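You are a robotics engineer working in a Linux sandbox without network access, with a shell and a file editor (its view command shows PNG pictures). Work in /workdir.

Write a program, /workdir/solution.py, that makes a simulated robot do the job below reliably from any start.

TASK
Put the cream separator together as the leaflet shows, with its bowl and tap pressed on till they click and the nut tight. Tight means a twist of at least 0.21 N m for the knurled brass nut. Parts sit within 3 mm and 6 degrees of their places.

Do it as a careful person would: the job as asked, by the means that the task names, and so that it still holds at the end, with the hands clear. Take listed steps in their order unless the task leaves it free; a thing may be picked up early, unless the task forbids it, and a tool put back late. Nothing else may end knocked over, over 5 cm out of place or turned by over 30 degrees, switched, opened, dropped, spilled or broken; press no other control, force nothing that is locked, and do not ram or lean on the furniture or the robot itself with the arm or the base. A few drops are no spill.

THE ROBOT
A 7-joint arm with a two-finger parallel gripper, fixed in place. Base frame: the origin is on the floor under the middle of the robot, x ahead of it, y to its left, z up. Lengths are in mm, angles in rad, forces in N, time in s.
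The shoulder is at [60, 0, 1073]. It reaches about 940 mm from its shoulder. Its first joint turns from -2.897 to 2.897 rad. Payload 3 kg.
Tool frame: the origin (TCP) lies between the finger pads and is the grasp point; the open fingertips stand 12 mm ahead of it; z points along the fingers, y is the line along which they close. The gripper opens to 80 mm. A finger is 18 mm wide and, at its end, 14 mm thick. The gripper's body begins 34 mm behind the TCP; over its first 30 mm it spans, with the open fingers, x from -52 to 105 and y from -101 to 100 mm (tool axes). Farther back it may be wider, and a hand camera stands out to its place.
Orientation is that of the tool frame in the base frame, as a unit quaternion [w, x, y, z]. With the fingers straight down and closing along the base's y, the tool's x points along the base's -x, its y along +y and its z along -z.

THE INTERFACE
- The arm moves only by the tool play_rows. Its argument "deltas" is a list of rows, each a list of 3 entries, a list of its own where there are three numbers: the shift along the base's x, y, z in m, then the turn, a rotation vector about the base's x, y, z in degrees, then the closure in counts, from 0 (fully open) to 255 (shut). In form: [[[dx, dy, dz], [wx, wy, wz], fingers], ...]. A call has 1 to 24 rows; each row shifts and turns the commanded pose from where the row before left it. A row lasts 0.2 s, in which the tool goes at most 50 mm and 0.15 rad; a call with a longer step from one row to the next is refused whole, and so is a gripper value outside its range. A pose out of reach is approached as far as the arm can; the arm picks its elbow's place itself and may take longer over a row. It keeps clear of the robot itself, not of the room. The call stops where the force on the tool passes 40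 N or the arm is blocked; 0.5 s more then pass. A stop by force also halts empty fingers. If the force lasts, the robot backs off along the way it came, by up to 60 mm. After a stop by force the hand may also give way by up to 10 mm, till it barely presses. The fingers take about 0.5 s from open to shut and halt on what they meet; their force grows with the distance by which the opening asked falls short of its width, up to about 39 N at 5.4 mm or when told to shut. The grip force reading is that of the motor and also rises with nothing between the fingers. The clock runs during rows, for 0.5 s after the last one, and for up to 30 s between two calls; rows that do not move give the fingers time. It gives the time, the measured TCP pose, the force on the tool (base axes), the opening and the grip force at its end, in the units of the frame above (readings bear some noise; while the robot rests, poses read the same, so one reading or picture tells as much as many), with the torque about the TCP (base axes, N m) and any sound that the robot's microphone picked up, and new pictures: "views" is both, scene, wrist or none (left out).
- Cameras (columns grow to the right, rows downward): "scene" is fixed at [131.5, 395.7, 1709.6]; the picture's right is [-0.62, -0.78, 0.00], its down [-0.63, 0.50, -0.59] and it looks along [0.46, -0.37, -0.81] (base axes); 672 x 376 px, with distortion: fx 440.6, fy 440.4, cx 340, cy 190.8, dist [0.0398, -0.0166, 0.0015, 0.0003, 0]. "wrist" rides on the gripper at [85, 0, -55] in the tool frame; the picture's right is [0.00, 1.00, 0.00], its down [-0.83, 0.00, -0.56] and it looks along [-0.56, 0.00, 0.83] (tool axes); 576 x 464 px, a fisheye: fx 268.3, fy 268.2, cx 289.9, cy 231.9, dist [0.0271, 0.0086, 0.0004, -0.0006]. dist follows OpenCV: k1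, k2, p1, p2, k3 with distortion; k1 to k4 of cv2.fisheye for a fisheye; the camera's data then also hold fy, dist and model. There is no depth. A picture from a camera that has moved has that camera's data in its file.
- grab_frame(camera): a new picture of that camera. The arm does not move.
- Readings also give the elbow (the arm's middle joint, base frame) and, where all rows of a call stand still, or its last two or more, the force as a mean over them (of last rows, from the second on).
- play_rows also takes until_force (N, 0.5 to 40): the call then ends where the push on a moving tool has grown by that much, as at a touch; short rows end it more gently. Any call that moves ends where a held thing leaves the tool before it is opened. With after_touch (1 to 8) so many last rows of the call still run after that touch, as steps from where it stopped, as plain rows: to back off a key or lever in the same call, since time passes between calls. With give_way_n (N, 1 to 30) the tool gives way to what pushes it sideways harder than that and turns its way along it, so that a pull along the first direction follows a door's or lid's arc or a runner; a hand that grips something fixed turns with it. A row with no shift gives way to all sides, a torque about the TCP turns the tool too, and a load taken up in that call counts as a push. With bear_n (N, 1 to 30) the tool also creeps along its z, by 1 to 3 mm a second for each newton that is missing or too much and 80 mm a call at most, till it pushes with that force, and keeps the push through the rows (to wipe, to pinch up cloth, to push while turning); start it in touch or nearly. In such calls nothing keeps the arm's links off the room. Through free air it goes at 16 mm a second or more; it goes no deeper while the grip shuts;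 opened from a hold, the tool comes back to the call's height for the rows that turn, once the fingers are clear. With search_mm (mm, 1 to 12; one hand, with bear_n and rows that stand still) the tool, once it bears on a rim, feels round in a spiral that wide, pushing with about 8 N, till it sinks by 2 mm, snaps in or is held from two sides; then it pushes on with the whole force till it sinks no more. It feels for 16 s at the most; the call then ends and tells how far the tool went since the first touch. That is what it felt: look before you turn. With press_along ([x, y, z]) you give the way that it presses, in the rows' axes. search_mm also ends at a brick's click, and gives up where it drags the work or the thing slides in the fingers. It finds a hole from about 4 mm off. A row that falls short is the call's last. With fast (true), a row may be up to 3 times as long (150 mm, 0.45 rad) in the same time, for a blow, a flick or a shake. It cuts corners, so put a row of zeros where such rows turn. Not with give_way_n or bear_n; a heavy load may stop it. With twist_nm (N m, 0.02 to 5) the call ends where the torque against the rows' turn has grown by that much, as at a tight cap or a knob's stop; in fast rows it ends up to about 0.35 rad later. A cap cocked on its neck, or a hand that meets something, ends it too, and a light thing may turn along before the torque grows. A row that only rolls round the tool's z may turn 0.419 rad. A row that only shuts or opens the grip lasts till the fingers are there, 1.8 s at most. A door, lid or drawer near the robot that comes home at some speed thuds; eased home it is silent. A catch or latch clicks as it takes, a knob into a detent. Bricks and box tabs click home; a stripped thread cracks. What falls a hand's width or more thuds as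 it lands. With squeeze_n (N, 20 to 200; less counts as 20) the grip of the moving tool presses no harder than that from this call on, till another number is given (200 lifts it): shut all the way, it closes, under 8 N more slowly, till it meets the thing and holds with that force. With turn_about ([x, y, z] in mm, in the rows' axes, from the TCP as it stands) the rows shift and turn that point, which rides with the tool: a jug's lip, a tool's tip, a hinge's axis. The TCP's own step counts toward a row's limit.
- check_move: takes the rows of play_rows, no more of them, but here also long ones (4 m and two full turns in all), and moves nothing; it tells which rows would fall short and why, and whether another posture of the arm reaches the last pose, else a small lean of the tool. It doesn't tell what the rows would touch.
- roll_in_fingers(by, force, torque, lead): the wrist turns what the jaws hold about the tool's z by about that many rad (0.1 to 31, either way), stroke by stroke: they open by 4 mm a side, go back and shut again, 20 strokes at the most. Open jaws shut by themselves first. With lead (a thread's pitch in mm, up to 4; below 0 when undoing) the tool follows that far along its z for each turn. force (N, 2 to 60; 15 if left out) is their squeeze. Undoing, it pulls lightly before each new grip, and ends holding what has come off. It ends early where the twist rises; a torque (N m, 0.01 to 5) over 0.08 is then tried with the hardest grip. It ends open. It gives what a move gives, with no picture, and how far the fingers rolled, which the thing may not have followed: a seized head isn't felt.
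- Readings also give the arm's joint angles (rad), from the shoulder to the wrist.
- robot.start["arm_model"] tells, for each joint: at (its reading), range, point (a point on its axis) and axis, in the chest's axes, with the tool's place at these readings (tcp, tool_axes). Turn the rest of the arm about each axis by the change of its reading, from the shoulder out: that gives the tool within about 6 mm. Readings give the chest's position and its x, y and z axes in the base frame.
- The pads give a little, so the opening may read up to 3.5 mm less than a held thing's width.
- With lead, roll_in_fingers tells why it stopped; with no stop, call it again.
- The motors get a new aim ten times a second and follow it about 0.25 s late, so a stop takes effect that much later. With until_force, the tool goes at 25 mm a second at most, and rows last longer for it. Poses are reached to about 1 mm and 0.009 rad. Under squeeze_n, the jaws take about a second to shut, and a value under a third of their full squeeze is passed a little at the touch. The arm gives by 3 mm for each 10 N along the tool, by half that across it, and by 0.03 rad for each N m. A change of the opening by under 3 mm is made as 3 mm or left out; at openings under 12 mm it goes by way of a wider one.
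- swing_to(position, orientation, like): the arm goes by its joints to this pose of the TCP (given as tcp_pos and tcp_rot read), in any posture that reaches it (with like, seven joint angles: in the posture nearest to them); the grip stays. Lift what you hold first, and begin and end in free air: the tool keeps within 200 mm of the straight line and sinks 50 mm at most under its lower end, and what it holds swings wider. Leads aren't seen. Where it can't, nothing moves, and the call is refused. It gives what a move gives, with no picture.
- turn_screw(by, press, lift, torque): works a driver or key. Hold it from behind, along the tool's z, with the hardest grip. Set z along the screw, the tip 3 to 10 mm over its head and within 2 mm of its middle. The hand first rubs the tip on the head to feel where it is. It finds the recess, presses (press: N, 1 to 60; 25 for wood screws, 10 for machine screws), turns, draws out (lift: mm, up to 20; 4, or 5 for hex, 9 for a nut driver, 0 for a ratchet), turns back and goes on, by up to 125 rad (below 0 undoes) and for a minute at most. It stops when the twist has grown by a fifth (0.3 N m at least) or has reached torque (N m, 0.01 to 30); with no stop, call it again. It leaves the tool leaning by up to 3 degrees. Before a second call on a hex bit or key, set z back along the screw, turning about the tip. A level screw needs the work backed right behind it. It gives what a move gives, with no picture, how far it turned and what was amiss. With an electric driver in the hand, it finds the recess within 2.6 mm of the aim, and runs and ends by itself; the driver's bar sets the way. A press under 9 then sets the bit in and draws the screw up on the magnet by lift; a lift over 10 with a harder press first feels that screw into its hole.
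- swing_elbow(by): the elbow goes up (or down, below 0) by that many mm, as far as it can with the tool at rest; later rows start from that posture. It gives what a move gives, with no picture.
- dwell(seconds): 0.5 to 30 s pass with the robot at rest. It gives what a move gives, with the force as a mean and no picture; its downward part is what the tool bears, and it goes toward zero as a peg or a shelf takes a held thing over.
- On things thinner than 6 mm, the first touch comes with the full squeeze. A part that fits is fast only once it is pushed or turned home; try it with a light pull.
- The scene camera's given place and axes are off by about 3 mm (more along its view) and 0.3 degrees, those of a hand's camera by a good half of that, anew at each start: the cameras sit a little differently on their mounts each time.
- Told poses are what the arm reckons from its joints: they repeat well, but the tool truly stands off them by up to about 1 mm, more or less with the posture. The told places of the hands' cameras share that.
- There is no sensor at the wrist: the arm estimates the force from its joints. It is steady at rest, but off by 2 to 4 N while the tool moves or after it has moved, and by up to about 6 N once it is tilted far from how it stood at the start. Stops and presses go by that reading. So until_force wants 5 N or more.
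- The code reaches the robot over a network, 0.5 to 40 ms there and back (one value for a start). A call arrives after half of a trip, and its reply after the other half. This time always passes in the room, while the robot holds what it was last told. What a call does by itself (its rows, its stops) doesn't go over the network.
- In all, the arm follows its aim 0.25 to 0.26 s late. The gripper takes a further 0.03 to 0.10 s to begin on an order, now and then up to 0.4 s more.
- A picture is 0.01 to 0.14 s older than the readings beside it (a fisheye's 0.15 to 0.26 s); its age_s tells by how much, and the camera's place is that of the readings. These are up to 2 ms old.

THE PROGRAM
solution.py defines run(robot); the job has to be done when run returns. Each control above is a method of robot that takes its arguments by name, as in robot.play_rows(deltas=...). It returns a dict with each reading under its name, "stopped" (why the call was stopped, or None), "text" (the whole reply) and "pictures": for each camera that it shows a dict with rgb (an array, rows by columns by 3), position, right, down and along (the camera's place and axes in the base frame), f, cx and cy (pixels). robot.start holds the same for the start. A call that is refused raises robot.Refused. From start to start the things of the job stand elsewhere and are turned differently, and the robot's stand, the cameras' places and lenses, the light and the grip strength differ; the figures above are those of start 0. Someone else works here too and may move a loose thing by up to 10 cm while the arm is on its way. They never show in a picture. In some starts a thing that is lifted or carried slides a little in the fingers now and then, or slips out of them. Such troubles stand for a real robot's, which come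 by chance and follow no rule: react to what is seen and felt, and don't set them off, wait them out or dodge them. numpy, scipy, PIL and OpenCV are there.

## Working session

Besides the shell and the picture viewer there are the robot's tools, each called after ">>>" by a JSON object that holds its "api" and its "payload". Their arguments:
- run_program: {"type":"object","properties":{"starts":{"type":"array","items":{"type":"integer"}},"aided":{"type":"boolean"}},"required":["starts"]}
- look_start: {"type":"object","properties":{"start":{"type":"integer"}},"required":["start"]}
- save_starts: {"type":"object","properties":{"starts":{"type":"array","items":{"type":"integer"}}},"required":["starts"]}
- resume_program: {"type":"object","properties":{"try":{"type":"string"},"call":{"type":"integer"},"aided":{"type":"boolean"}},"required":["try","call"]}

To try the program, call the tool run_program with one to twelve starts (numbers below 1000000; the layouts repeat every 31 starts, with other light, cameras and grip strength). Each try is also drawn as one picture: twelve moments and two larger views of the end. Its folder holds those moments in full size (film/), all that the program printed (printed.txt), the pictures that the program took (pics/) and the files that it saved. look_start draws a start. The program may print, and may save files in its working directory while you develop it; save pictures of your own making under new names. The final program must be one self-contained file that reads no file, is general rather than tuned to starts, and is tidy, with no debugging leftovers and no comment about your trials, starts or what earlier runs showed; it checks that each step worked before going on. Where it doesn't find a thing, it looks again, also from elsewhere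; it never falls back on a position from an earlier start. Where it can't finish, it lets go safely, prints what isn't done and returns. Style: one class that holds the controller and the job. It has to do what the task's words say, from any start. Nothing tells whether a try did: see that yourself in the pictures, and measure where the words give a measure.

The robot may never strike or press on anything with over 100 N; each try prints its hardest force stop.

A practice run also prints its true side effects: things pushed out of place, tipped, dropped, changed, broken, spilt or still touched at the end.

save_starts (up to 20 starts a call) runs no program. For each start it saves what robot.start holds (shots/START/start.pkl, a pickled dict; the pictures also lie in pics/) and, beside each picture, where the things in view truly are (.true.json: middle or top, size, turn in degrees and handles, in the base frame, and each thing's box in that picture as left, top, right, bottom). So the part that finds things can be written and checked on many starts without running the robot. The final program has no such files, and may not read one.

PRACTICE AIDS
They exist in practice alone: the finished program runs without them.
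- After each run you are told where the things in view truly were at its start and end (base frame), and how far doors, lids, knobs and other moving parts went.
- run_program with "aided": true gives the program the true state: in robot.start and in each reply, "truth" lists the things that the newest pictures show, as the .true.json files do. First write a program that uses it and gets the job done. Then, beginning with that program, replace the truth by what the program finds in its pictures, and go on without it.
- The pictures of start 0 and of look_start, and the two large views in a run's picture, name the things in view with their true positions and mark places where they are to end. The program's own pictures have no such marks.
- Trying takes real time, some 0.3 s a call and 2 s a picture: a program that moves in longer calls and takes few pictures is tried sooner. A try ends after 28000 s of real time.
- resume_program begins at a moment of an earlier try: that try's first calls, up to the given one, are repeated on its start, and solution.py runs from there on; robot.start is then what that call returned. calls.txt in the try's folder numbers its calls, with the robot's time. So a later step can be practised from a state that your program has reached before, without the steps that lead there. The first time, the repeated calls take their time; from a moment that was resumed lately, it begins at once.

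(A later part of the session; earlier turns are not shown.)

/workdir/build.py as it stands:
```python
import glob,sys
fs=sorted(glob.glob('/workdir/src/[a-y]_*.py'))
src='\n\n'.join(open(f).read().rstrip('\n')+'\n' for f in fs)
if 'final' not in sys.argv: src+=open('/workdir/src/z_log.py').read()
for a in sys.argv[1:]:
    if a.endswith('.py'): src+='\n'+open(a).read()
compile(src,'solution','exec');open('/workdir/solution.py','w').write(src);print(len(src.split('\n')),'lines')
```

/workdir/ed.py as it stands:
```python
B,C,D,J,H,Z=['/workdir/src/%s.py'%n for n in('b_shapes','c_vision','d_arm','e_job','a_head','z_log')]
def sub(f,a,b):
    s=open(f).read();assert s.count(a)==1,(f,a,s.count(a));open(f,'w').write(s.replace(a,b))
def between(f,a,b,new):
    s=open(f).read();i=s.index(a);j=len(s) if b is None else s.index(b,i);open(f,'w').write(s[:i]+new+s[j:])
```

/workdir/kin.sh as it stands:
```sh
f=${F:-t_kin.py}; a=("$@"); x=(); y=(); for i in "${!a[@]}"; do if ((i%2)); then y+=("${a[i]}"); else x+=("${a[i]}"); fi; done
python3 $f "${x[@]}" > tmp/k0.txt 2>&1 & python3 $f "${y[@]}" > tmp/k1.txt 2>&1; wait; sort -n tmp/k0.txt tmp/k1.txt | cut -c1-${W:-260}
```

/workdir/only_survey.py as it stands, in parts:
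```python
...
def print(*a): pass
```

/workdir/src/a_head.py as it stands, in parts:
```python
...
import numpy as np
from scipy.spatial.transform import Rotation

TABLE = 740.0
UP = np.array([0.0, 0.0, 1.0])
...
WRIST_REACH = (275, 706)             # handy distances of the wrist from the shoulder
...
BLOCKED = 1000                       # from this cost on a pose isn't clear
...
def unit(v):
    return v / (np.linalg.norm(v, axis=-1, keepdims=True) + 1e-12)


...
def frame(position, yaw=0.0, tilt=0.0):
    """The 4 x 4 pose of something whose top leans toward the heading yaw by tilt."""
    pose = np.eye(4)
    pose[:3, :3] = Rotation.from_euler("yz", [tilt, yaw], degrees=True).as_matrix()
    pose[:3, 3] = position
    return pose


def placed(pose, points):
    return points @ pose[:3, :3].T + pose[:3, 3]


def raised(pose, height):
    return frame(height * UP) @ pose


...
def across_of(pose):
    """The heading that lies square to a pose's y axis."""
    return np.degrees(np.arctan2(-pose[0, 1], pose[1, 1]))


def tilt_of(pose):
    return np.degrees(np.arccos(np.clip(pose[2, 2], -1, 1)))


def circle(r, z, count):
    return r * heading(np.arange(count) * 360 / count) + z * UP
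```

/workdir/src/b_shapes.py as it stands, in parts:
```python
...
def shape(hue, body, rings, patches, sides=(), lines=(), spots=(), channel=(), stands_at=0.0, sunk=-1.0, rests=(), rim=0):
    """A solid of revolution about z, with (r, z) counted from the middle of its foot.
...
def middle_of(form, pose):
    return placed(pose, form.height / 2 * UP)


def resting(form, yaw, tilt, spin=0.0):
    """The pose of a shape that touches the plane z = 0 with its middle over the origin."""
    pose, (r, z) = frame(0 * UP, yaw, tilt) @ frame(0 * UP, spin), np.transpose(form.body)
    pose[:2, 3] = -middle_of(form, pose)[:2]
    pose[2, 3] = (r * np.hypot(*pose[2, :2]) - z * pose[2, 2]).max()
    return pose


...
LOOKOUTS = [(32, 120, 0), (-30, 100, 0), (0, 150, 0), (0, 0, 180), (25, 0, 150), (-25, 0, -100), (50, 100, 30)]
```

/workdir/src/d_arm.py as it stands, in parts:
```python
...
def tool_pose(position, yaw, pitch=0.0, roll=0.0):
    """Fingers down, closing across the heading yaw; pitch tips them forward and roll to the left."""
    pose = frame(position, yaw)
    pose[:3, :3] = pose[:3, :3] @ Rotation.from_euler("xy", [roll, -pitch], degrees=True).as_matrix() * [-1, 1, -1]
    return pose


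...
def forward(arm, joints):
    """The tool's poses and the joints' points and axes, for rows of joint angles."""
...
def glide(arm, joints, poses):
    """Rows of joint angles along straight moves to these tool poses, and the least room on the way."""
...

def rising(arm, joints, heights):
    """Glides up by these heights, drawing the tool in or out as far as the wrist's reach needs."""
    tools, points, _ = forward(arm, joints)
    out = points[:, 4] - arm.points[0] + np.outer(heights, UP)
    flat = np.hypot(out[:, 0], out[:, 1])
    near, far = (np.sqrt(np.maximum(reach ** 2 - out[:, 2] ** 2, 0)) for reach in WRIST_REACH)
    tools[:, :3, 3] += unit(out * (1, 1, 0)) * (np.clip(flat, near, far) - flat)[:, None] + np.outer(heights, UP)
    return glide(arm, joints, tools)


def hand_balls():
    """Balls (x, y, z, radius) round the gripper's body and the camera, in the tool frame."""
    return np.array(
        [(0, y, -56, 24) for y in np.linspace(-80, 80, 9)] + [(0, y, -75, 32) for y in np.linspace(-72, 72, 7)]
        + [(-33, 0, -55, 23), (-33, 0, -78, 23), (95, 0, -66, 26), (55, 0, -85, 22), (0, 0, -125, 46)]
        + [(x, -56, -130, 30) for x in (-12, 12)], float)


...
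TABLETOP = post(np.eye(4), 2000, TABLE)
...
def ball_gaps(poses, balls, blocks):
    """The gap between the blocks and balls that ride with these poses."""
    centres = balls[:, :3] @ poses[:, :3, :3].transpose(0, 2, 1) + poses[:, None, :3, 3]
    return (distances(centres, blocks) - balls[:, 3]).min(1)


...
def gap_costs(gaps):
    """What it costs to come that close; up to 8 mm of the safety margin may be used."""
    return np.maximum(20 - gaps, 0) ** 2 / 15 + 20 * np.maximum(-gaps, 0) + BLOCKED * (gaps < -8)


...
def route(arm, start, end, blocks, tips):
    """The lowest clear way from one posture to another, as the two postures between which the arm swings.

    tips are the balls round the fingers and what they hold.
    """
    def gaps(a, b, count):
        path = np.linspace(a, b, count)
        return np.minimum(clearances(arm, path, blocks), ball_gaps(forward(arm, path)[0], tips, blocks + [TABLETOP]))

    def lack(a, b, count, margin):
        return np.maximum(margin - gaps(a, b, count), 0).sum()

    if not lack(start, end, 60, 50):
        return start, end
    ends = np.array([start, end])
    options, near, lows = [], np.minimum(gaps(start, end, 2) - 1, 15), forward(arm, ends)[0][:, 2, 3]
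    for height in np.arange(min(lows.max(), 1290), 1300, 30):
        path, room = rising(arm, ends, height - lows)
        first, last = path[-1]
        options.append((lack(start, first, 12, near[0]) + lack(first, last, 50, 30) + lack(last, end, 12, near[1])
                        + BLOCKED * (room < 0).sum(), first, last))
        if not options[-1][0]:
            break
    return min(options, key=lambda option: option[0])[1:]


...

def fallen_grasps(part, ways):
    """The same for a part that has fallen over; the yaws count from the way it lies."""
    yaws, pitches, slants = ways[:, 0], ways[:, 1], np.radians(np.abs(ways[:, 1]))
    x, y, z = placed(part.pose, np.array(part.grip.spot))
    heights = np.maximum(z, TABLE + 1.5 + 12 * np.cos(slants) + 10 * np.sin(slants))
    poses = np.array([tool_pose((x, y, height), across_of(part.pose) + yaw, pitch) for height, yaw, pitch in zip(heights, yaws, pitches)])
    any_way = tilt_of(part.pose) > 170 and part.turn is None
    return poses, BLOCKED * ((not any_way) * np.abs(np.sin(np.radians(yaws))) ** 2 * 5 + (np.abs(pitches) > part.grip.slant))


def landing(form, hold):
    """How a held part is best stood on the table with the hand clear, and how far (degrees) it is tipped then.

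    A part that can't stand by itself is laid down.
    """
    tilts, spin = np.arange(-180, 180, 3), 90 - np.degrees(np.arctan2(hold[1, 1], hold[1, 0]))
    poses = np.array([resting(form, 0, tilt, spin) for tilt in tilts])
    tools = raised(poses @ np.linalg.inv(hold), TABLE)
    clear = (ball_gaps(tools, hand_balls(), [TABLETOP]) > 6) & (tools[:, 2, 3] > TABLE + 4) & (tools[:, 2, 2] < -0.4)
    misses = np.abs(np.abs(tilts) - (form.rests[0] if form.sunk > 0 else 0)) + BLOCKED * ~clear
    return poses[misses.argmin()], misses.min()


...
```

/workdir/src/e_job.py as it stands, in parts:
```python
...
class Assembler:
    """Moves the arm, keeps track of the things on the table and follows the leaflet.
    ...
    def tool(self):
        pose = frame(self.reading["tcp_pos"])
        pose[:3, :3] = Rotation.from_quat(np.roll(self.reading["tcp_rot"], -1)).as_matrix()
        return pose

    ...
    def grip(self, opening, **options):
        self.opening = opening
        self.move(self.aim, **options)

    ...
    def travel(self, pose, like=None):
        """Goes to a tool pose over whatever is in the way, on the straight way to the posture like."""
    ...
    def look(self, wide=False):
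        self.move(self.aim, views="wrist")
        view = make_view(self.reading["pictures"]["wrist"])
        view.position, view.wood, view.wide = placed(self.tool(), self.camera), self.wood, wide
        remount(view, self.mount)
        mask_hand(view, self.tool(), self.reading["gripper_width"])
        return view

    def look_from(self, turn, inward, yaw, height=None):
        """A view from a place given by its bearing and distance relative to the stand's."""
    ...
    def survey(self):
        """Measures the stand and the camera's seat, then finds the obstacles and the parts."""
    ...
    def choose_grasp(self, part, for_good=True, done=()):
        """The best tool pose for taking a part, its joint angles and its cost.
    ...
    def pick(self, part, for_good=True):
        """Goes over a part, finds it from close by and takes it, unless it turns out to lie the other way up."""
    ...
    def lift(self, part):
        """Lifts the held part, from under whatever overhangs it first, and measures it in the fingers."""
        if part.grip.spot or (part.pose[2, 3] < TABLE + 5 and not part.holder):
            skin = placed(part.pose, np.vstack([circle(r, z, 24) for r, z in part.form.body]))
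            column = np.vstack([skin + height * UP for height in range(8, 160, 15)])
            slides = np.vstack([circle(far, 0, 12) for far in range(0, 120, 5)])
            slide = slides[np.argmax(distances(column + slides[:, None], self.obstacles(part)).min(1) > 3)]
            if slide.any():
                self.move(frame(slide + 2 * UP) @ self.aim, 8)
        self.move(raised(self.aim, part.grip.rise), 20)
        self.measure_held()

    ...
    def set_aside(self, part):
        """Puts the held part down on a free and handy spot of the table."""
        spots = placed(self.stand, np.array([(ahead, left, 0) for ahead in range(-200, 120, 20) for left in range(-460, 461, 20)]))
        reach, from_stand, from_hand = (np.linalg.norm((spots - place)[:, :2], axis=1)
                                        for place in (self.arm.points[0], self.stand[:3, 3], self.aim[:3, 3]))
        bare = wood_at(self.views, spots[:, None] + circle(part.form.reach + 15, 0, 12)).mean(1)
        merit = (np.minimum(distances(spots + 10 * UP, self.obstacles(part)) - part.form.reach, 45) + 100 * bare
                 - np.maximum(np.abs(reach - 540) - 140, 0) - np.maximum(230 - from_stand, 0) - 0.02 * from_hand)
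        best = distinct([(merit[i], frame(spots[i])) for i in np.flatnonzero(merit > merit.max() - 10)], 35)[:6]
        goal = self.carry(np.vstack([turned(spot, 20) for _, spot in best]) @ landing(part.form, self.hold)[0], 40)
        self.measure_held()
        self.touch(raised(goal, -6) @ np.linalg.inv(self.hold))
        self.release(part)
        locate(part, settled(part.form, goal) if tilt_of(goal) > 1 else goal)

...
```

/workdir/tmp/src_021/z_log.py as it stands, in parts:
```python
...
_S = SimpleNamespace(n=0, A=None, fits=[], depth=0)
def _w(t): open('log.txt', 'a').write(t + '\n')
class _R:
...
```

```bash
cd /workdir && cat > /tmp/e3.py <<'EOF'
import sys,re;sys.path.insert(0,'/workdir')
from ed import *
sub(B,'def resting(','''def skin(form, pose):
    """Points on the surface of a shape."""
    return placed(pose, np.vstack([circle(r, z, 24) for r, z in form.body] + [form.channel]))


def resting(''')
between(D,'def fallen_grasps(','def landing(','''def fallen_grasps(part, ways):
    """The same for a part that has fallen over; the yaws count from the way it lies."""
    yaws, pitches, slants = ways[:, 0], ways[:, 1], np.radians(np.abs(ways[:, 1]))
    spot = placed(part.pose, np.array(part.grip.spot))
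    poses = np.array([tool_pose(spot, across_of(part.pose) + yaw, pitch) for yaw, pitch in zip(yaws, pitches)]) @ frame(-5 * UP)
    poses[:, 2, 3] = np.maximum(poses[:, 2, 3], TABLE + 1.5 + 12 * np.cos(slants) + 10 * np.sin(slants))
    gaps = np.array([(cdist(placed(pose, hand_balls()[:, :3]), skin(part.form, part.pose)).min(1) - hand_balls()[:, 3]).min()
                     for pose in poses])
    askew = np.abs(np.sin(np.radians(yaws))) * (tilt_of(part.pose) < 170 or part.turn is not None)
    return poses, gap_costs(4 * gaps - 6) + BLOCKED * (5 * askew ** 2 + (np.abs(pitches) > part.grip.slant))


''')
sub(H,'from scipy.spatial.transform','from scipy.spatial.distance import cdist\nfrom scipy.spatial.transform')
sub(J,'''            skin = placed(part.pose, np.vstack([circle(r, z, 24) for r, z in part.form.body]))
            column = np.vstack([skin + height * UP for height in range(8, 160, 15)])
''','''            column = np.vstack([skin(part.form, raised(part.pose, height)) for height in range(8, 160, 15)])
''')
sub(J,'merit.max() - 10)], 35)[:6]','merit.max() - 12)], 70)[:8]')
between(D,'def rising(','def hand_balls(','''def rising(arm, joints, heights, righted=False):
    """Glides up by these heights, drawing the tool in or out as far as the wrist's reach needs.

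    If righted, the fingers come to point straight down on the way.
    """
    tools, points, _ = forward(arm, joints)
    out = points[:, 4] - arm.points[0] + np.outer(heights, UP)
    if righted:
        out += 210 * (tools[:, :3, 2] + UP)
        tools = np.array([tool_pose(tool[:3, 3], across_of(tool)) for tool in tools])
    flat = np.hypot(out[:, 0], out[:, 1])
    near, far = (np.sqrt(np.maximum(reach ** 2 - out[:, 2] ** 2, 0)) for reach in WRIST_REACH)
    tools[:, :3, 3] += unit(out * (1, 1, 0)) * (np.clip(flat, near, far) - flat)[:, None] + np.outer(heights, UP)
    return glide(arm, joints, tools)


''')
sub(D,'''    for height in np.arange(min(lows.max(), 1290), 1300, 30):
        path, room = rising(arm, ends, height - lows)''','''    for height, righted in product(np.arange(min(lows.max(), 1290), 1300, 30), (False, True)):
        path, room = rising(arm, ends, height - lows, righted)''')
EOF
python3 /tmp/e3.py && cat > x_lay.py <<'EOF'
def _lay(A, part, target):
    real = landing
    def land(form, hold):
        tilts, spin = np.arange(-180, 180, 3), 90 - np.degrees(np.arctan2(hold[1, 1], hold[1, 0]))
        poses = np.array([resting(form, 0, tilt, spin) for tilt in tilts])
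        tools = raised(poses @ np.linalg.inv(hold), TABLE)
        clear = (ball_gaps(tools, hand_balls(), [TABLETOP]) > 6) & (tools[:, 2, 3] > TABLE + 4) & (tools[:, 2, 2] < -0.4)
        misses = np.abs(np.abs(tilts) - target) + BLOCKED * ~clear
        return poses[misses.argmin()], misses.min()
    globals()['landing'] = land
    try:
        if part.kind in ('base', 'nut', 'float', 'blue spout', 'yellow spout') and not part.grip.spot:
            part.grip = part.grips[1]
            if part.turn is None:
                p0 = part.pose; cs = []
                for yaw in range(0, 180, 45):
                    part.pose = frame(p0[:3, 3], yaw); cs.append((A.choose_grasp(part, False)[2], yaw))
                part.pose = frame(p0[:3, 3], min(cs)[1])
        if part.kind == 'hood' and not part.grip.spot:
            part.grip = SimpleNamespace(**{**vars(part.grips[0]), 'spot': (0, 0, 53), 'rise': 60, 'slant': 54})
            p0 = part.pose; cs = []
            for yaw in range(0, 180, 45):
                part.pose = frame(p0[:3, 3], yaw); cs.append((A.choose_grasp(part, False)[2], yaw))
            part.pose = frame(p0[:3, 3], min(cs)[1])
        A.pick(part, False); A.set_aside(part)
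    except LookupError as e: print(part.kind, e)
    finally: globals()['landing'] = real
    _w('LAID %s %s tilt %.0f' % (part.kind, part.pose[:3, 3].round(), tilt_of(part.pose)))
    c = middle_of(part.form, part.pose); b = np.degrees(np.arctan2(c[1], c[0] - 60))
    for yaw in (-60, 60):
        A.travel(tool_pose((c[0], c[1], TABLE + 120), b + yaw)); A.look()
def run(robot):
    np.set_printoptions(suppress=True)
    A = Assembler(_R(robot)); P = {p.kind: p for p in A.parts}
    try:
        A.survey()
        for k, t in (('nut', 90), ('base', 114), ('hood', 122), ('float', 142), ('blue spout', 180), ('tap', 87)): _lay(A, P[k], t)
        for place in LOOKOUTS[:3]: A.look_from(*place)
        _pk.dump({k: v for k, v in vars(A).items() if k not in ('robot', 'views', 'reading')}, open('state_%d.pkl' % _S.n, 'wb'))
    except Exception: print(_tb.format_exc()[-900:])
    finally: _pk.dump(_S.fits, open('fits.pkl', 'wb'))
EOF
F=t_fall.py timeout 570 bash kin.sh {4,5}:hood:122 {4,5}:hood:180 {0,1}:base:114 {8,9}:blue_spout:180 {0,2}:nut:180; python3 build.py x_lay.py
```

```text
0 base 114 20s arm -6 | tips 13 | room 0.25 | *base@[21, 233] c284 t-11 put t54 hand49 ->[20, 240] put t0 hand0 
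0 nut 180 27s arm -6 | tips 20 | room 0.38 | *nut@[64, 380] c547 t22 put t108 hand50 ->[-144, 464] *nut@[-144, 464] c233 t3 put t39 hand48 ->[-140, 460] put t0 hand0 
1 base 114 25s arm 4 | tips 14 | room 0.48 | *base@[-93, 517] c132 t28 put t21 hand65 ->[0, 460] put t0 hand0 
2 nut 180 23s arm -5 | tips 20 | room 0.48 | *nut@[-33, 102] c558 t25 put t105 hand50 ->[102, 286] *nut@[102, 286] c121 t24 put t21 hand45 ->[100, 200] put t0 hand0 
4 hood 122 18s arm -7 | tips 20 | room 0.50 | *hood@[49, 245] c161 t32 put t30 hand60 ->[40, 460] put t0 hand0 
4 hood 180 33s arm -15 | tips 20 | room 0.03 | *hood@[64, 225] c389 t42 put t72 hand66 ->[34, 432] *hood@[34, 432] c218 t-7 put t36 hand61 ->[40, 460] put t0 hand0 
5 hood 122 31s arm -6 | tips 20 | room 0.12 | *hood@[126, -84] c496 t-18 put t66 hand38 ->[-208, -288] *hood@[-208, -288] c152 t7 put t24 hand58 ->[-200, -260] put t0 hand0 
5 hood 180 33s arm -4 | tips 13 | room 0.32 | *hood@[86, -63] c390 t42 put t72 hand66 ->[-173, -250] *hood@[-173, -250] c75 t35 put t6 hand49 ->[-200, -260] put t0 hand0 
8 blue spout 180 23s arm 0 | tips 22 | room 0.49 | *blue spout@[-184, -140] c377 t-46 put t69 hand66 ->[60, 220] put t0 hand0 
9 blue spout 180 19s arm -1 | tips 22 | room 0.38 | *blue spout@[-174, -142] c414 t-48 put t66 hand66 ->[-180, -160] put t0 hand0 
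1487 lines
```

```bash
cd /workdir && ls && wc -l src/* && cat src/a_head.py && cat src/b_shapes.py
```

```text
build.py
cal19.py
cal8.py
cal8b.py
cal8c.py
cal8d.py
col.py
dev.py
ed.py
explore_base.py
geo.py
ikt.py
kin.sh
kin0.py
lay.py
lg.py
lib0.py
only_survey.py
pics
runs
sep0.py
shots
solution.py
src
start0
t_20.py
t_ax.py
t_ball.py
t_c23.py
t_cal.py
t_ch.py
t_close.py
t_dbg.py
t_det.py
t_edge.py
t_fall.py
t_fd.py
t_hand.py
t_held.py
t_ik.py
t_ik2.py
t_kd.py
t_kin.py
t_lay.py
t_leaf.py
t_map.py
t_map2.py
t_mh.py
t_mh2.py
t_n.py
t_opt.py
t_plan.py
t_plan2.py
t_plan3.py
t_plan4.py
t_plan5.py
t_red.py
t_ring.py
t_show.py
t_sl.py
t_sp.py
t_st.py
t_stat.py
t_sv.py
t_sw.py
t_tap.py
t_top.py
t_top2.py
t_w.py
t_why.py
tmp
tools_leaf.py
tools_m.py
tools_t.py
tools_v.py
vf.py
x_lay.py
   77 src/a_head.py
  163 src/b_shapes.py
  312 src/c_vision.py
  265 src/d_arm.py
  560 src/e_job.py
   61 src/z_log.py
 1438 total
"""Puts the cream separator together.

The hand camera is calibrated on the stand, and all parts are found by matching their
known shapes to the pictures. Each part is then looked at from close by, picked up with
a grasp that keeps the whole arm clear, measured in the fingers, set down by touch and
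checked in a picture. Lengths are in mm and forces in N; tool angles are in degrees.
"""
import re
from itertools import product
from types import SimpleNamespace

import cv2
import numpy as np
from scipy.spatial.distance import cdist
from scipy.spatial.transform import Rotation

TABLE = 740.0
UP = np.array([0.0, 0.0, 1.0])
STRETCHED = 0.6                      # the elbow's angle (rad) at which the reach ends
WRIST_REACH = (275, 706)             # handy distances of the wrist from the shoulder
SWIVELS = (0, -0.5, 0.5, -1.0, 1.0)  # angles (rad) of the third joint that are tried
BLOCKED = 1000                       # from this cost on a pose isn't clear


# ---------------------------------------------------------------- geometry

def unit(v):
    return v / (np.linalg.norm(v, axis=-1, keepdims=True) + 1e-12)


def heading(degrees):
    a = np.radians(degrees)
    return np.stack([np.cos(a), np.sin(a), 0 * a], -1)


def wrap(degrees):
    return (degrees + 180) % 360 - 180


def frame(position, yaw=0.0, tilt=0.0):
    """The 4 x 4 pose of something whose top leans toward the heading yaw by tilt."""
    pose = np.eye(4)
    pose[:3, :3] = Rotation.from_euler("yz", [tilt, yaw], degrees=True).as_matrix()
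    pose[:3, 3] = position
    return pose


def placed(pose, points):
    return points @ pose[:3, :3].T + pose[:3, 3]


def raised(pose, height):
    return frame(height * UP) @ pose


def turned(pose, step):
    """The pose turned about its own z in steps of so many degrees."""
    return np.array([pose @ frame(0 * UP, yaw) for yaw in range(0, 360, step)])


def yaw_of(pose):
    return np.degrees(np.arctan2(pose[1, 0], pose[0, 0]))


def across_of(pose):
    """The heading that lies square to a pose's y axis."""
    return np.degrees(np.arctan2(-pose[0, 1], pose[1, 1]))


def tilt_of(pose):
    return np.degrees(np.arccos(np.clip(pose[2, 2], -1, 1)))


def circle(r, z, count):
    return r * heading(np.arange(count) * 360 / count) + z * UP


# ---------------------------------------------------------------- shapes

# Hues as log(R/G) and log(G/B), less those of the table's wood, and how far they may be off.
HUES = {
    "wood": (0.0, 0.0, 0.09), "plain": (-0.14, -0.15, 0.1), "red": (0.75, 0.0, 0.35),
    "blue": (-0.62, -0.6, 0.35), "yellow": (0.02, 0.75, 0.35), "orange": (0.38, 0.4, 0.22),
    "brass": (0.07, 0.4, 0.25), "black": (-0.08, -0.1, 0.2),
}


def shape(hue, body, rings, patches, sides=(), lines=(), spots=(), channel=(), stands_at=0.0, sunk=-1.0, rests=(), rim=0):
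    """A solid of revolution about z, with (r, z) counted from the middle of its foot.

    body is its section, rings are the circles that show as edges, patches the circles
    that show its hue and sides the stretches of the section that give an outline.
    lines and spots are the straight edges and coloured points of what isn't round,
    and channel the coloured points of a spout's channel, which runs along x.
    A part waits stands_at above the table, hidden in a holder up to sunk. Fallen over, it lies
    at one of the tilts in rests. The upper half of a bowl is a bare rim of that thickness.
    """
    section = np.zeros((640, 320), np.uint8)
    if body:
        cv2.fillPoly(section, [np.round(2 * np.array(body)).astype(np.int32)], 1)
    radius, height = np.max([(0, 0), *body], 0)
    return SimpleNamespace(
        hue=hue, body=body, section=section, rings=rings, sides=sides, lines=np.array(lines, float),
        spots=np.vstack([circle(r, z, 6) for r, z in patches] + list(spots)),
        channel=np.array(channel, float).reshape(-1, 3), stands_at=stands_at, sunk=sunk, rests=rests, rim=rim,
        radius=radius, height=height, reach=max(radius, height / 2, *(x for x, _, _ in channel)) + 8)


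def middle_of(form, pose):
    return placed(pose, form.height / 2 * UP)


def skin(form, pose):
    """Points on the surface of a shape."""
    return placed(pose, np.vstack([circle(r, z, 24) for r, z in form.body] + [form.channel]))


def resting(form, yaw, tilt, spin=0.0):
    """The pose of a shape that touches the plane z = 0 with its middle over the origin."""
    pose, (r, z) = frame(0 * UP, yaw, tilt) @ frame(0 * UP, spin), np.transpose(form.body)
    pose[:2, 3] = -middle_of(form, pose)[:2]
    pose[2, 3] = (r * np.hypot(*pose[2, :2]) - z * pose[2, 2]).max()
    return pose


def settled(form, pose, overturned=False):
    """The resting pose on the table that is nearest to this one, or to its reverse."""
    axis = -pose[:3, 2] if overturned else pose[:3, 2]
    options = [frame((*middle_of(form, pose)[:2], TABLE)) @ resting(form, across_of(pose), side * tilt)
               for tilt in (0, *form.rests) for side in (1, -1)]
    return max(options, key=lambda option: option[:3, 2] @ axis)


def outline(*corners):
    return [(corners[i - 1], corners[i]) for i in range(len(corners))]


def spout_shape(hue, hole, length):
    return shape(
        hue, [(hole, 22), (56, 8), (56, 0), (60, 6), (60, 26), (57, 26), (57, 11), (hole, 24.5)],
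        [(60, 25.7), (57, 25.6), (hole + 0.5, 24.3)], [(48, 15), (hole + 6, 22)],
        lines=[[(66, y, 20), (length - 4, y, 20)] for y in (-10.5, 10.5)],
        channel=[(x, y, 17) for x in (80, 90, 100, 110) for y in (-7, 0, 7)], rests=[180])


SHAPES = {
    "leaflet": shape(
        "plain", [], [], [], lines=outline((0, -207, 2), (0, 207, 2), (138, 207, 270), (138, -207, 270)),
        spots=[(138 * t, y, 270 * t) for t in (0.03, 0.3, 0.6, 0.97) for y in np.linspace(-200, 200, 7)]),
    "can": shape(
        "plain", [(0, 0), (62, 0), (62, 150), (40, 185), (45, 215), (0, 215)], [(62, 0), (45, 215)],
        [(45, 170), (20, 215)], sides=[[(62, 10), (62, 140)], [(60, 153), (42, 182)]]),
    "stand": shape(
        "red", [(0, 0), (44, 0), (32, 60), (50, 96), (60, 127), (57, 127), (49.5, 99.5), (0, 99.5)],
        [(60, 127), (57.1, 127.2), (49.3, 99.2)], [(58.5, 127), (35, 99.5), (38, 70), (55, 6)],
        lines=outline((65, 75, 4), (-65, 75, 4), (-65, -75, 4), (65, -75, 4))
        + [[(100, y, 23), (165, y, 23)] for y in (-11, 11)]),
    "base": shape(
        "plain", [(0, 0), (37, 0), (37, 6), (30, 7), (11, 24.5), (7.5, 25), (7.5, 72.5), (6.3, 74), (0, 74)],
        [(37, 0), (37, 5.8), (31, 6.75), (28.75, 6.75), (11, 24.5), (7.6, 24.3), (7.5, 72.5), (6.3, 74)],
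        [(35, 6), (26, 11), (16, 20), (3, 74)], sides=[[(7.5, 28), (7.5, 70)]], rests=[114]),
    "white disc": shape(
        "plain", [(0, 0), (29, 0), (29, 2), (11.5, 21), (0, 21)],
        [(29, 0), (29, 2.3), (11.5, 21), (8.3, 21)], [(26, 5), (20, 12), (14, 18)],
        sides=[[(27, 4.2), (13, 19.4)]], stands_at=29),
    "red disc": shape(
        "red", [(0, 0), (29, 0), (29, 2), (11.5, 20), (11.5, 30), (0, 30)],
        [(29, 0), (29, 2.3), (11.5, 20), (11.5, 30), (8.3, 30)], [(26, 5), (20, 12), (14, 18)],
        sides=[[(27, 4.2), (13, 19.4)]], stands_at=29),
    "hood": shape(
        "plain", [(0, 0), (35, 0), (35, 26.6), (15.5, 46), (15.5, 58), (0, 58)],
        [(35, 0), (35, 26.6), (15.5, 46), (15.5, 58), (8, 58)], [(30, 31), (21, 40), (12, 58)],
        sides=[[(35, 2), (35, 25)], [(15.5, 48), (15.5, 56)]], rests=[90, 122, 180]),
    "nut": shape(
        "brass", [(0, 0), (14, 0), (14, 12), (0, 12)],
        [(14, 0), (14, 12), (7.8, 12)], [(11, 12)], sides=[[(14, 2), (14, 10)]], rests=[90, 180]),
    "blue spout": spout_shape("blue", 29, 117),
    "yellow spout": spout_shape("yellow", 18, 130),
    "chamber": shape(
        "plain", [(0, 0), (56, 0), (60, 6), (60, 46), (57, 46), (57, 22), (29, 22), (29, 32.4), (26, 32.4), (26, 22), (0, 22)],
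        [(60, 46), (57, 46), (29, 32.4), (26, 32.4)], [(58.5, 46), (43, 22), (15, 22)]),
    "float": shape(
        "orange", [(0, 0), (24, 0), (24, 7.2), (6, 9.5), (6, 21), (0, 22)],
        [(24.3, 3), (23.75, 7.25), (6, 9.5), (6, 19.75)], [(20, 8), (11, 9)], rests=[142]),
    "tank": shape(
        "plain", [(0, 0), (58, 0), (60, 8), (92, 37), (98, 91), (94, 91), (88.4, 38), (58, 9.8), (10.5, 9.8), (10.5, 25.7), (0, 25.7)],
        [(100, 91), (94, 91), (88.4, 37.7), (58.2, 9.8), (8.4, 25.7)], [(96, 91), (73, 25), (35, 11)], rim=10),
    "tap": shape(
        "black", [(0, 0), (6.8, 0), (6.8, 21), (3.5, 22), (3.5, 89), (11, 90), (11, 105), (8, 108), (0, 108)],
        [(6.8, 1), (10.8, 90), (10.8, 104.7), (8, 107.7)], [(4, 108), (8, 96), (0, 70), (0, 45)],
        sides=[[(6.8, 3), (6.8, 20)], [(3.5, 26), (3.5, 84)], [(10.8, 91), (10.8, 103)]], sunk=22, rests=[87]),
}


def step(kind, seat, entry, tip, opening, width, slant, rests=None, on=None, turn=None, fasten=None,
         wall=0.0, roll=0.0, knob=False, squeeze=200, fallen=(0, 0, 0)):
    """One step of the leaflet; heights are those of the part's foot above the table.

    The part is lined up at entry with the one that it goes on (else with the stand), is
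    lowered till it rests and ends at seat, turned by turn from the crank if that matters.
    The fingertips take it tip above its foot, pitched by up to slant: across its middle, where
    it is width wide, or by its wall at that radius, rolled to the wall's slope.
    fallen gives the x, z and width of the spot by which it is taken once it has fallen over.
    """
    form, (x, z, girth) = SHAPES[kind], fallen
    grips = (SimpleNamespace(spot=None, opening=opening, width=width, wall=wall, knob=knob, slant=slant, rise=form.height - tip + 35),
             SimpleNamespace(spot=(x, 0, z), opening=min(girth + 18, 80), width=girth, wall=0, knob=False, slant=54, rise=60))
    return SimpleNamespace(
        kind=kind, form=form, seat=seat, entry=entry, rests=rests or seat, on=on, turn=turn, fasten=fasten, tip=tip,
        roll=roll, squeeze=squeeze, grips=grips, grip=grips[0], pose=None, holder=[], failed=[], dropped=False, seated=False)


def locate(part, pose):
    """Notes where a loose part is, and with that how it is gripped."""
    part.pose, part.grip = pose, part.grips[int(tilt_of(pose) > 45)]


def leaflet_steps():
    disc = dict(entry=186, rests=144, tip=-6, opening=74, width=57.5, slant=24, squeeze=20)
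    spout = dict(opening=9, width=2, slant=12, wall=59, fallen=(92, 17, 22))
    return [
        step("base", seat=104, entry=126, rests=105, tip=48, opening=32, width=15.5, slant=48, fasten="press_home",
             fallen=(0, 48, 15.5)),
        *(step("white disc", seat=110.2 + 3.9 * i, **disc) for i in range(5)),
        step("red disc", seat=129.8, **disc),
        step("hood", seat=109, entry=186, tip=47.5, opening=46, width=29, slant=48, fallen=(0, 13, 69)),
        step("nut", seat=166.4, entry=186, rests=175.3, tip=1.5, opening=42, width=26, slant=48, fasten="tighten",
             fallen=(0, 6, 26)),
        step("blue spout", seat=122, entry=140, tip=20, turn=125, **spout),
        step("yellow spout", seat=142, entry=168, tip=18, turn=-125, **spout),
        step("chamber", seat=162, entry=188, tip=23.4, opening=66, width=57.5, slant=24),
        step("float", seat=184, entry=204, tip=12.5, opening=18, width=11, slant=48, on="chamber", knob=True, fallen=(0, 4, 47)),
        step("tank", seat=202, entry=220, tip=60.5, opening=30, width=3, slant=24, wall=93.5, roll=6),
        step("tap", seat=211.8, entry=236, rests=213, tip=86, opening=38, width=21, slant=60, on="tank", fasten="press_home",
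             fallen=(0, 98, 21)),
    ]


# Places to survey the table from: degrees round from the stand, mm short of it, and the hand's turn.
LOOKOUTS = [(32, 120, 0), (-30, 100, 0), (0, 150, 0), (0, 0, 180), (25, 0, 150), (-25, 0, -100), (50, 100, 30)]
```

```bash
cd /workdir && cat src/c_vision.py
```

```text
# ---------------------------------------------------------------- pictures

def project(view, points):
    offsets = (points - view.position).astype(np.float32)
    x, y, z = (view.axes.astype(np.float32) @ offsets.reshape(-1, 3).T).reshape(3, *offsets.shape[:-1])
    k = view.dist
    if view.fisheye:
        r = np.sqrt(x * x + y * y) + 1e-6
        angle = np.arctan2(r, z)
        s = angle * angle
        scale = angle * (1 + s * (k[0] + s * (k[1] + s * (k[2] + s * k[3])))) / r
        u, v = x * scale, y * scale
    else:
        x, y = (np.clip(c / np.maximum(z, 1), -1.2, 1.2) for c in (x, y))
        s = x * x + y * y
        scale = 1 + s * (k[0] + s * (k[1] + s * k[4]))
        u = x * scale + 2 * k[2] * x * y + k[3] * (s + 2 * x * x)
        v = y * scale + k[2] * (s + 2 * y * y) + 2 * k[3] * x * y
    return np.stack([u * view.fx + view.cx, v * view.fy + view.cy], -1)


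def sample(image, pixels, method=cv2.INTER_LINEAR):
    flat = pixels.reshape(-1, 2).astype(np.float32)
    padded = np.pad(flat, ((0, 1024 - len(flat) % 1024), (0, 0))).reshape(-1, 1024, 2)
    values = cv2.remap(image, padded, None, method).reshape(-1, *image.shape[2:])
    return values[:len(flat)].reshape(pixels.shape[:-1] + image.shape[2:])


def make_view(picture):
    """A picture with its camera, its colour gradients and its hues."""
    rgb = picture["rgb"].astype(np.float32)
    smooth = cv2.GaussianBlur(rgb, (0, 0), 0.7)
    level = cv2.GaussianBlur(rgb.mean(2), (0, 0), 6)[..., None] + 15
    gx, gy = (cv2.Sobel(smooth, cv2.CV_32F, *d, ksize=1) / (2 * level) for d in ((1, 0), (0, 1)))
    xx, yy, xy = (gx * gx).sum(2), (gy * gy).sum(2), (gx * gy).sum(2)
    log = np.log(smooth + 8)
    return SimpleNamespace(
        position=np.array(picture["position"], float),
        axes=np.array([picture["right"], picture["down"], picture["along"]], float),
        fx=float(picture["f"]), fy=float(picture["fy"]), cx=float(picture["cx"]), cy=float(picture["cy"]),
        dist=[float(k) for k in picture["dist"]], fisheye=picture["model"] == "fisheye", gx=gx, gy=gy,
        grain=np.dstack([xx - yy, 2 * xy]) / (xx + yy + 0.045 ** 2)[..., None],
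        colour=np.dstack([log[..., 0] - log[..., 1], log[..., 1] - log[..., 2], log[..., 1]]),
        clear=np.ones(rgb.shape[:2], np.float32), wood=None, wide=True)


def remount(view, change):
    """Shifts (mm) and turns (rad) a view's camera along and about its own axes."""
    view.position = view.position + change[:3] @ view.axes
    view.axes = Rotation.from_rotvec(change[3:]).as_matrix().T @ view.axes


def mask_hand(view, tool, opening):
    """Marks the pixels that the hand or the lens's rim takes up."""
    rows, columns = np.indices(view.clear.shape)
    view.clear[np.hypot(columns - view.cx, rows - view.cy) > 1.12 * view.fx] = 0
    edge = project(view, placed(tool, np.array([(23, y, -33) for y in np.linspace(-130, 130, 27)])))
    outlines = [np.vstack([edge, [(edge[-1, 0], 999), (edge[0, 0], 999)]])]
    for side in (-1, 1):
        for low, high in (((13, 0, 14), (-10, 0, 16)), ((-10, 4, 17), (-36, 6, 30))):
            corners = [(x, side * (opening / 2 + y), z) for z, *ys in (low, high) for y in ys for x in (-10.5, 10.5)]
            outlines.append(cv2.convexHull(project(view, placed(tool, np.array(corners))).astype(np.float32)))
    for outline in outlines:
        cv2.fillPoly(view.clear, [outline.round().astype(np.int32)], 0)


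def wood_colour(view, around):
    """The table's colour: the commonest one near a place on it."""
    points = np.concatenate([circle(r, 0, 90) for r in range(90, 260, 8)]) + (*around[:2], TABLE)
    pixels = project(view, points)
    colours = sample(view.colour, pixels)[sample(view.clear, pixels) > 0.99]
    wood = np.median(colours, 0)
    for _ in range(4):
        wood = np.median(colours[np.argsort(np.abs(colours - wood) @ (1, 1, 0.15))[:len(colours) // 2]], 0)
    return wood


def likeness(view, hue, points):
    """How well the picture has that hue at these points (0 to 1), and whether it shows them."""
    pixels = project(view, points)
    colour = sample(view.colour, pixels) - view.wood
    a, b, tolerance = HUES[hue]
    like = np.clip(2 - 2 * np.hypot(colour[..., 0] - a, colour[..., 1] - b) / tolerance * 0.75, 0, 1)
    dark = np.clip((-0.45 - colour[..., 2]) / 0.3, 0, 1)
    if hue == "black":
        like = like * dark
    shown = sample(view.clear, pixels) > 0.99
    return like * shown, shown


def in_sight(form, points, eye):
    """Which points of a shape its own body doesn't hide from the eye (all in its frame)."""
    way = points[:, None] + unit(eye - points)[:, None] * np.arange(3, 2.2 * form.radius + form.height + 4, 1.5)[:, None]
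    r = np.minimum(2 * np.hypot(way[..., 0], way[..., 1]) + 1.5, 319).astype(int)
    z = np.minimum(2 * way[..., 2] + 1.5, 639).astype(int)
    return ~((z > 1) & (form.section[np.maximum(z, 0), r] > 0)).any(1)


def edge_points(form, pose, eye, spacing=3.0, above=-1.0):
    """Points on the edges that a shape shows to the eye, and the edges' directions there."""
    eye = placed(np.linalg.inv(pose), eye)
    points, tangents = [], []
    for r, z in form.rings:
        points.append(circle(r, z, int(np.clip(2 * np.pi * r / spacing, 48 / spacing, 192 / spacing))))
        tangents.append(np.cross(UP, points[-1]) / r)
    lines = list(form.lines)
    for (r0, z0), (r1, z1) in form.sides:
        cosine = (r0 + (r1 - r0) / (z1 - z0) * (eye[2] - z0)) / (np.hypot(*eye[:2]) + 1e-9)
        if abs(cosine) < 0.9:
            for sign in (-1, 1):
                out = heading(np.degrees(np.arctan2(eye[1], eye[0]) + sign * np.arccos(cosine)))
                lines.append((r0 * out + z0 * UP, r1 * out + z1 * UP))
    for a, b in lines:
        points.append(np.linspace(a, b, int(np.clip(np.linalg.norm(b - a) / spacing, 2, 72 / spacing))))
        tangents.append(np.tile(unit(b - a), (len(points[-1]), 1)))
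    points, tangents = np.concatenate(points), np.concatenate(tangents)
    keep = in_sight(form, points, eye) & (points[:, 2] >= above)
    return placed(pose, points[keep]), tangents[keep] @ pose[:3, :3].T


def edge_normals(view, points, tangents):
    pixels = project(view, points)
    along = unit(project(view, points + 0.1 * tangents) - pixels)
    return pixels, np.stack([along[..., 1], -along[..., 0]], -1)


def agreement(view, pixels, normals):
    """Near 1 where the picture has an edge with that normal, near 0 on plain ground."""
    grain = sample(view.grain, pixels)
    nx, ny = normals[..., 0], normals[..., 1]
    return grain[..., 0] * (nx * nx - ny * ny) + grain[..., 1] * 2 * nx * ny


def edge_match(view, form, pose, shifts, spacing, above):
    points, tangents = edge_points(form, pose, view.position, spacing, above)
    pixels, normals = project(view, points + shifts[:, None]), edge_normals(view, points, tangents)[1]
    shown = sample(view.clear, pixels) > 0.99
    return (agreement(view, pixels, normals) * shown).sum(1) / np.maximum(shown.sum(1), 0.6 * len(points) + 1)


def hue_match(view, form, pose, shifts):
    like, shown = likeness(view, form.hue, placed(pose, form.spots) + shifts[:, None])
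    return like.sum(1) / np.maximum(shown.sum(1), 0.6 * len(form.spots))


def rating(views, form, pose, shifts=np.zeros((1, 3)), spacing=3.0, above=-1.0):
    """How well the best two views show the shape (0 to 1), for each shift of its pose.

    Hues count only in wide views; close to the hand its shadow spoils the pale ones.
    """
    ratings = [np.maximum(edge_match(view, form, pose, shifts, spacing, above), 0)
               * (np.minimum(0.1 + 1.5 * hue_match(view, form, pose, shifts), 1) if view.wide else 1)
               for view in views]
    return np.sort(ratings, 0)[-2:].mean(0)


def channel_turn(views, form, pose):
    """The turn (degrees) that puts a spout's channel where its hue shows, and how well it does there."""
    points = np.array([placed(option, form.channel) for option in turned(pose, 2)])
    likes = np.sort([likeness(view, form.hue, points)[0].mean(1) for view in views], 0)[-2:].mean(0)
    likes = np.mean([np.roll(likes, shift) for shift in range(-3, 4)], 0)
    return wrap(2.0 * likes.argmax()), likes.max()


def search(views, form, tiles, count, attitudes=(np.eye(4),)):
    """The likeliest places of a shape in 90 mm squares round these poses, as (rating, pose)."""
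    cells, within = (np.stack(np.meshgrid(steps, steps, [0]), -1).reshape(-1, 3)
                     for steps in (np.arange(-40.5, 45, 9), np.array([-3.0, 0, 3])))
    found = []
    for tile, attitude in product(tiles, attitudes):
        pose = tile @ attitude
        hues = np.sort([hue_match(view, form, pose, cells @ tile[:3, :3].T) for view in views], 0)[-2:].mean(0)
        shifts = (cells[hues > 0.3][:, None] + within).reshape(-1, 3) @ tile[:3, :3].T
        if len(shifts):
            ratings = rating(views, form, pose, shifts, 8, hidden_up_to(form, pose))
            for _ in range(2):
                shift = shifts[ratings.argmax()]
                found.append((ratings.max(), frame(shift) @ pose))
                ratings[np.linalg.norm(shifts - shift, axis=1) < 25] = 0
    return distinct(sorted(found, key=lambda entry: -entry[0])[:200], 20)[:count]


def hidden_up_to(form, pose):
    return form.sunk if tilt_of(pose) < 45 else -1


def distinct(found, apart):
    """The (rating, pose) pairs, best first, without those that lie close to a better one."""
    kept = []
    for entry in sorted(found, key=lambda entry: -entry[0]):
        if all(np.linalg.norm((entry[1] - other[1])[:2, 3]) > apart for other in kept):
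            kept.append(entry)
    return kept


def fit(views, form, pose, spread, basis=None, above=-1.0, mount_spread=(0,) * 6):
    """Fits a shape to the edges in the views.

    spread says how far the pose may be off along (mm) and about (degrees) the axes of
    basis. With mount_spread the camera's seat is fitted too, and the views are corrected.
    Returns the rating, the pose and the camera's correction.
    """
    basis = frame(pose[:3, 3]) if basis is None else basis
    axes, pivot = basis[:3, :3], basis[:3, 3]
    spread = np.r_[spread, mount_spread] * np.tile([1, 1, 1] + [np.pi / 180] * 3, 2)
    random, moved = np.random.default_rng(0), np.zeros(12)
    for reach in (30, 8, 2, 1.5, 1.5):
        offsets = np.linspace(-reach, reach, 121 if reach > 2 else 17)
        slopes, profiles = [], []
        for view in views:
            points, tangents = edge_points(form, pose, view.position, above=above)
            pixels, normals = edge_normals(view, points, tangents)
            across = pixels[:, None] + offsets[:, None] * normals[:, None]
            shown = sample(view.clear, across) > 0.99
            pull = np.stack([((project(view, points + 0.1 * e) - pixels) * normals).sum(1) for e in np.eye(3)], 1) / 0.1
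            slopes.append(np.hstack([pull @ axes, np.cross(points - pivot, pull) @ axes, -pull @ view.axes.T,
                                     -np.cross(points - view.position, pull) @ view.axes.T]) * spread)
            if reach > 2:
                profiles.append(agreement(view, across, normals[:, None]) * shown)
            else:
                gx, gy = (sample(g, across, cv2.INTER_CUBIC) for g in (view.gx, view.gy))
                strength = np.linalg.norm(gx * normals[:, None, :1] + gy * normals[:, None, 1:], axis=2)
                profiles.append(strength * shown.all(1, keepdims=True))
        slopes, profiles = np.concatenate(slopes), np.concatenate(profiles)
        if len(slopes) < 12:
            break
        step = (best_draw(slopes, profiles, reach, moved, random) if reach > 2
                else least_squares_step(slopes, profiles, offsets, moved))
        moved += step
        step = step * spread
        change = np.eye(4)
        change[:3, :3] = Rotation.from_rotvec(axes @ step[3:6]).as_matrix()
        change[:3, 3] = pivot + axes @ step[:3] - change[:3, :3] @ pivot
        pose, pivot = change @ pose, pivot + axes @ step[:3]
        for view in views:
            remount(view, step[6:])
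    return rating(views, form, pose, above=above)[0], pose, (moved * spread)[6:]


def best_draw(slopes, profiles, reach, moved, random):
    """The step that brings most edge points onto edges, from ever narrower random draws."""
    skip = len(slopes) // 300 + 1
    slopes, profiles = slopes[::skip], np.pad(profiles[::skip], ((0, 0), (1, 1)))
    width = 1.0 if reach > 10 else 0.3
    draws = np.vstack([np.zeros(12), width * random.standard_normal((2500, 12))])
    for _ in range(5):
        index = np.clip(draws @ slopes.T * (60 / reach) + 61.5, 0, 122).astype(int)
        score = profiles[np.arange(len(slopes)), index].mean(1) - 0.002 * ((draws + moved) ** 2).sum(1)
        best = draws[np.argsort(-score)[:25]]
        width *= 0.5
        draws = np.vstack([best, np.repeat(best, 30, 0) + width * random.standard_normal((750, 12))])
    return best[0]


def least_squares_step(slopes, profiles, offsets, moved):
    """The step that puts the edge points on the nearest peaks of contrast."""
    rows = np.arange(len(profiles))
    before, here, after = profiles[:, :-2], profiles[:, 1:-1], profiles[:, 2:]
    peaks = (here > before) & (here >= after) & (here > 0.02)
    i = (peaks * here * np.exp(-0.5 * (offsets[1:-1] / 1.5) ** 2)).argmax(1)
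    a, b, c = before[rows, i], here[rows, i], after[rows, i]
    gaps = offsets[i + 1] + (offsets[1] - offsets[0]) * 0.5 * (a - c) / np.minimum(a - 2 * b + c, -1e-9)
    trust, step = peaks[rows, i] * np.minimum(b / 0.12, 1), np.zeros(12)
    gaps = np.where(trust > 0, gaps, 0)
    for _ in range(5):
        weighted = slopes.T * (trust / (1 + ((gaps - slopes @ step) / 0.5) ** 2))
        step = np.linalg.solve(weighted @ slopes + np.eye(12), weighted @ gaps - moved)
    return step


def red_column(view):
    """Where a red thing of the stand's height and width is on the table, and how well it matches."""
    hue = view.colour[..., 0] - np.median(view.colour[..., 0])
    red = np.clip((hue - 0.27) / 0.25, 0, 1) * (np.abs(view.colour[..., 1] - np.median(view.colour[..., 1])) < 0.3)
    ground = np.stack(np.meshgrid(np.arange(0, 900, 4.0), np.arange(-800, 800, 4.0), [TABLE]), -1)[:, :, 0]
    spread, match = np.hypot(*np.meshgrid(*[np.arange(-80, 81, 4)] * 2)), 0
    for radius, height in ((65, 6), (40, 70), (60, 127)):
        disc = (spread < radius) / (spread < radius).sum()
        match += cv2.filter2D(sample(red.astype(np.float32), project(view, ground + height * UP)), -1, disc) / 3
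    match *= np.linalg.norm(ground[..., :2], axis=2) < 860
    return match.max(), ground.reshape(-1, 3)[match.argmax()]


def refit(views, form, pose, play=3.0):
    """The rating and pose of a part that rests near this pose."""
    spread = (play, play, 0, 0, 0, 1.5 * play * (abs(pose[2, 2]) < 0.9))
    match, pose, _ = fit(views, form, pose, spread, frame(middle_of(form, pose)), hidden_up_to(form, pose))
    if len(form.channel):
        turn, like = channel_turn(views, form, pose)
        match, pose, _ = fit(views, form, pose @ frame(0 * UP, turn), (1, 1, 0, 0, 0, 2))
        match *= min(like / 0.25, 1)
    return match, pose


def look_for(views, form, stand, count, tilt=0):
    """The likeliest poses of a part at that tilt anywhere on the table, as (rating, pose)."""
    tiles = [stand @ frame((ahead, left, form.stands_at)) for ahead in range(-230, 300, 90) for left in range(-630, 631, 90)]
    attitudes = [resting(form, yaw, tilt) for yaw in range(0, 360, int(600 / form.height) if tilt % 180 else 360)]
    return [refit(views, form, pose) for _, pose in search(views, form, tiles, count, attitudes)]


def find_leaflet(views, stand):
    shifts = np.array([stand[:3, :3] @ (ahead, left, 0) for ahead in range(-70, 71, 5) for left in range(-180, 181, 6)])
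    poses = [stand @ frame((200, 0, 0), yaw) for yaw in range(-16, 17, 2)]
    ratings = np.array([rating(views, SHAPES["leaflet"], pose, shifts, 6) for pose in poses])
    i, j = np.unravel_index(ratings.argmax(), ratings.shape)
    return frame(shifts[j]) @ poses[i]


def wood_at(views, points):
    """Whether some view shows bare wood at these points of the table."""
    return np.max([likeness(view, "wood", points)[0] for view in views], 0) > 0.5
```

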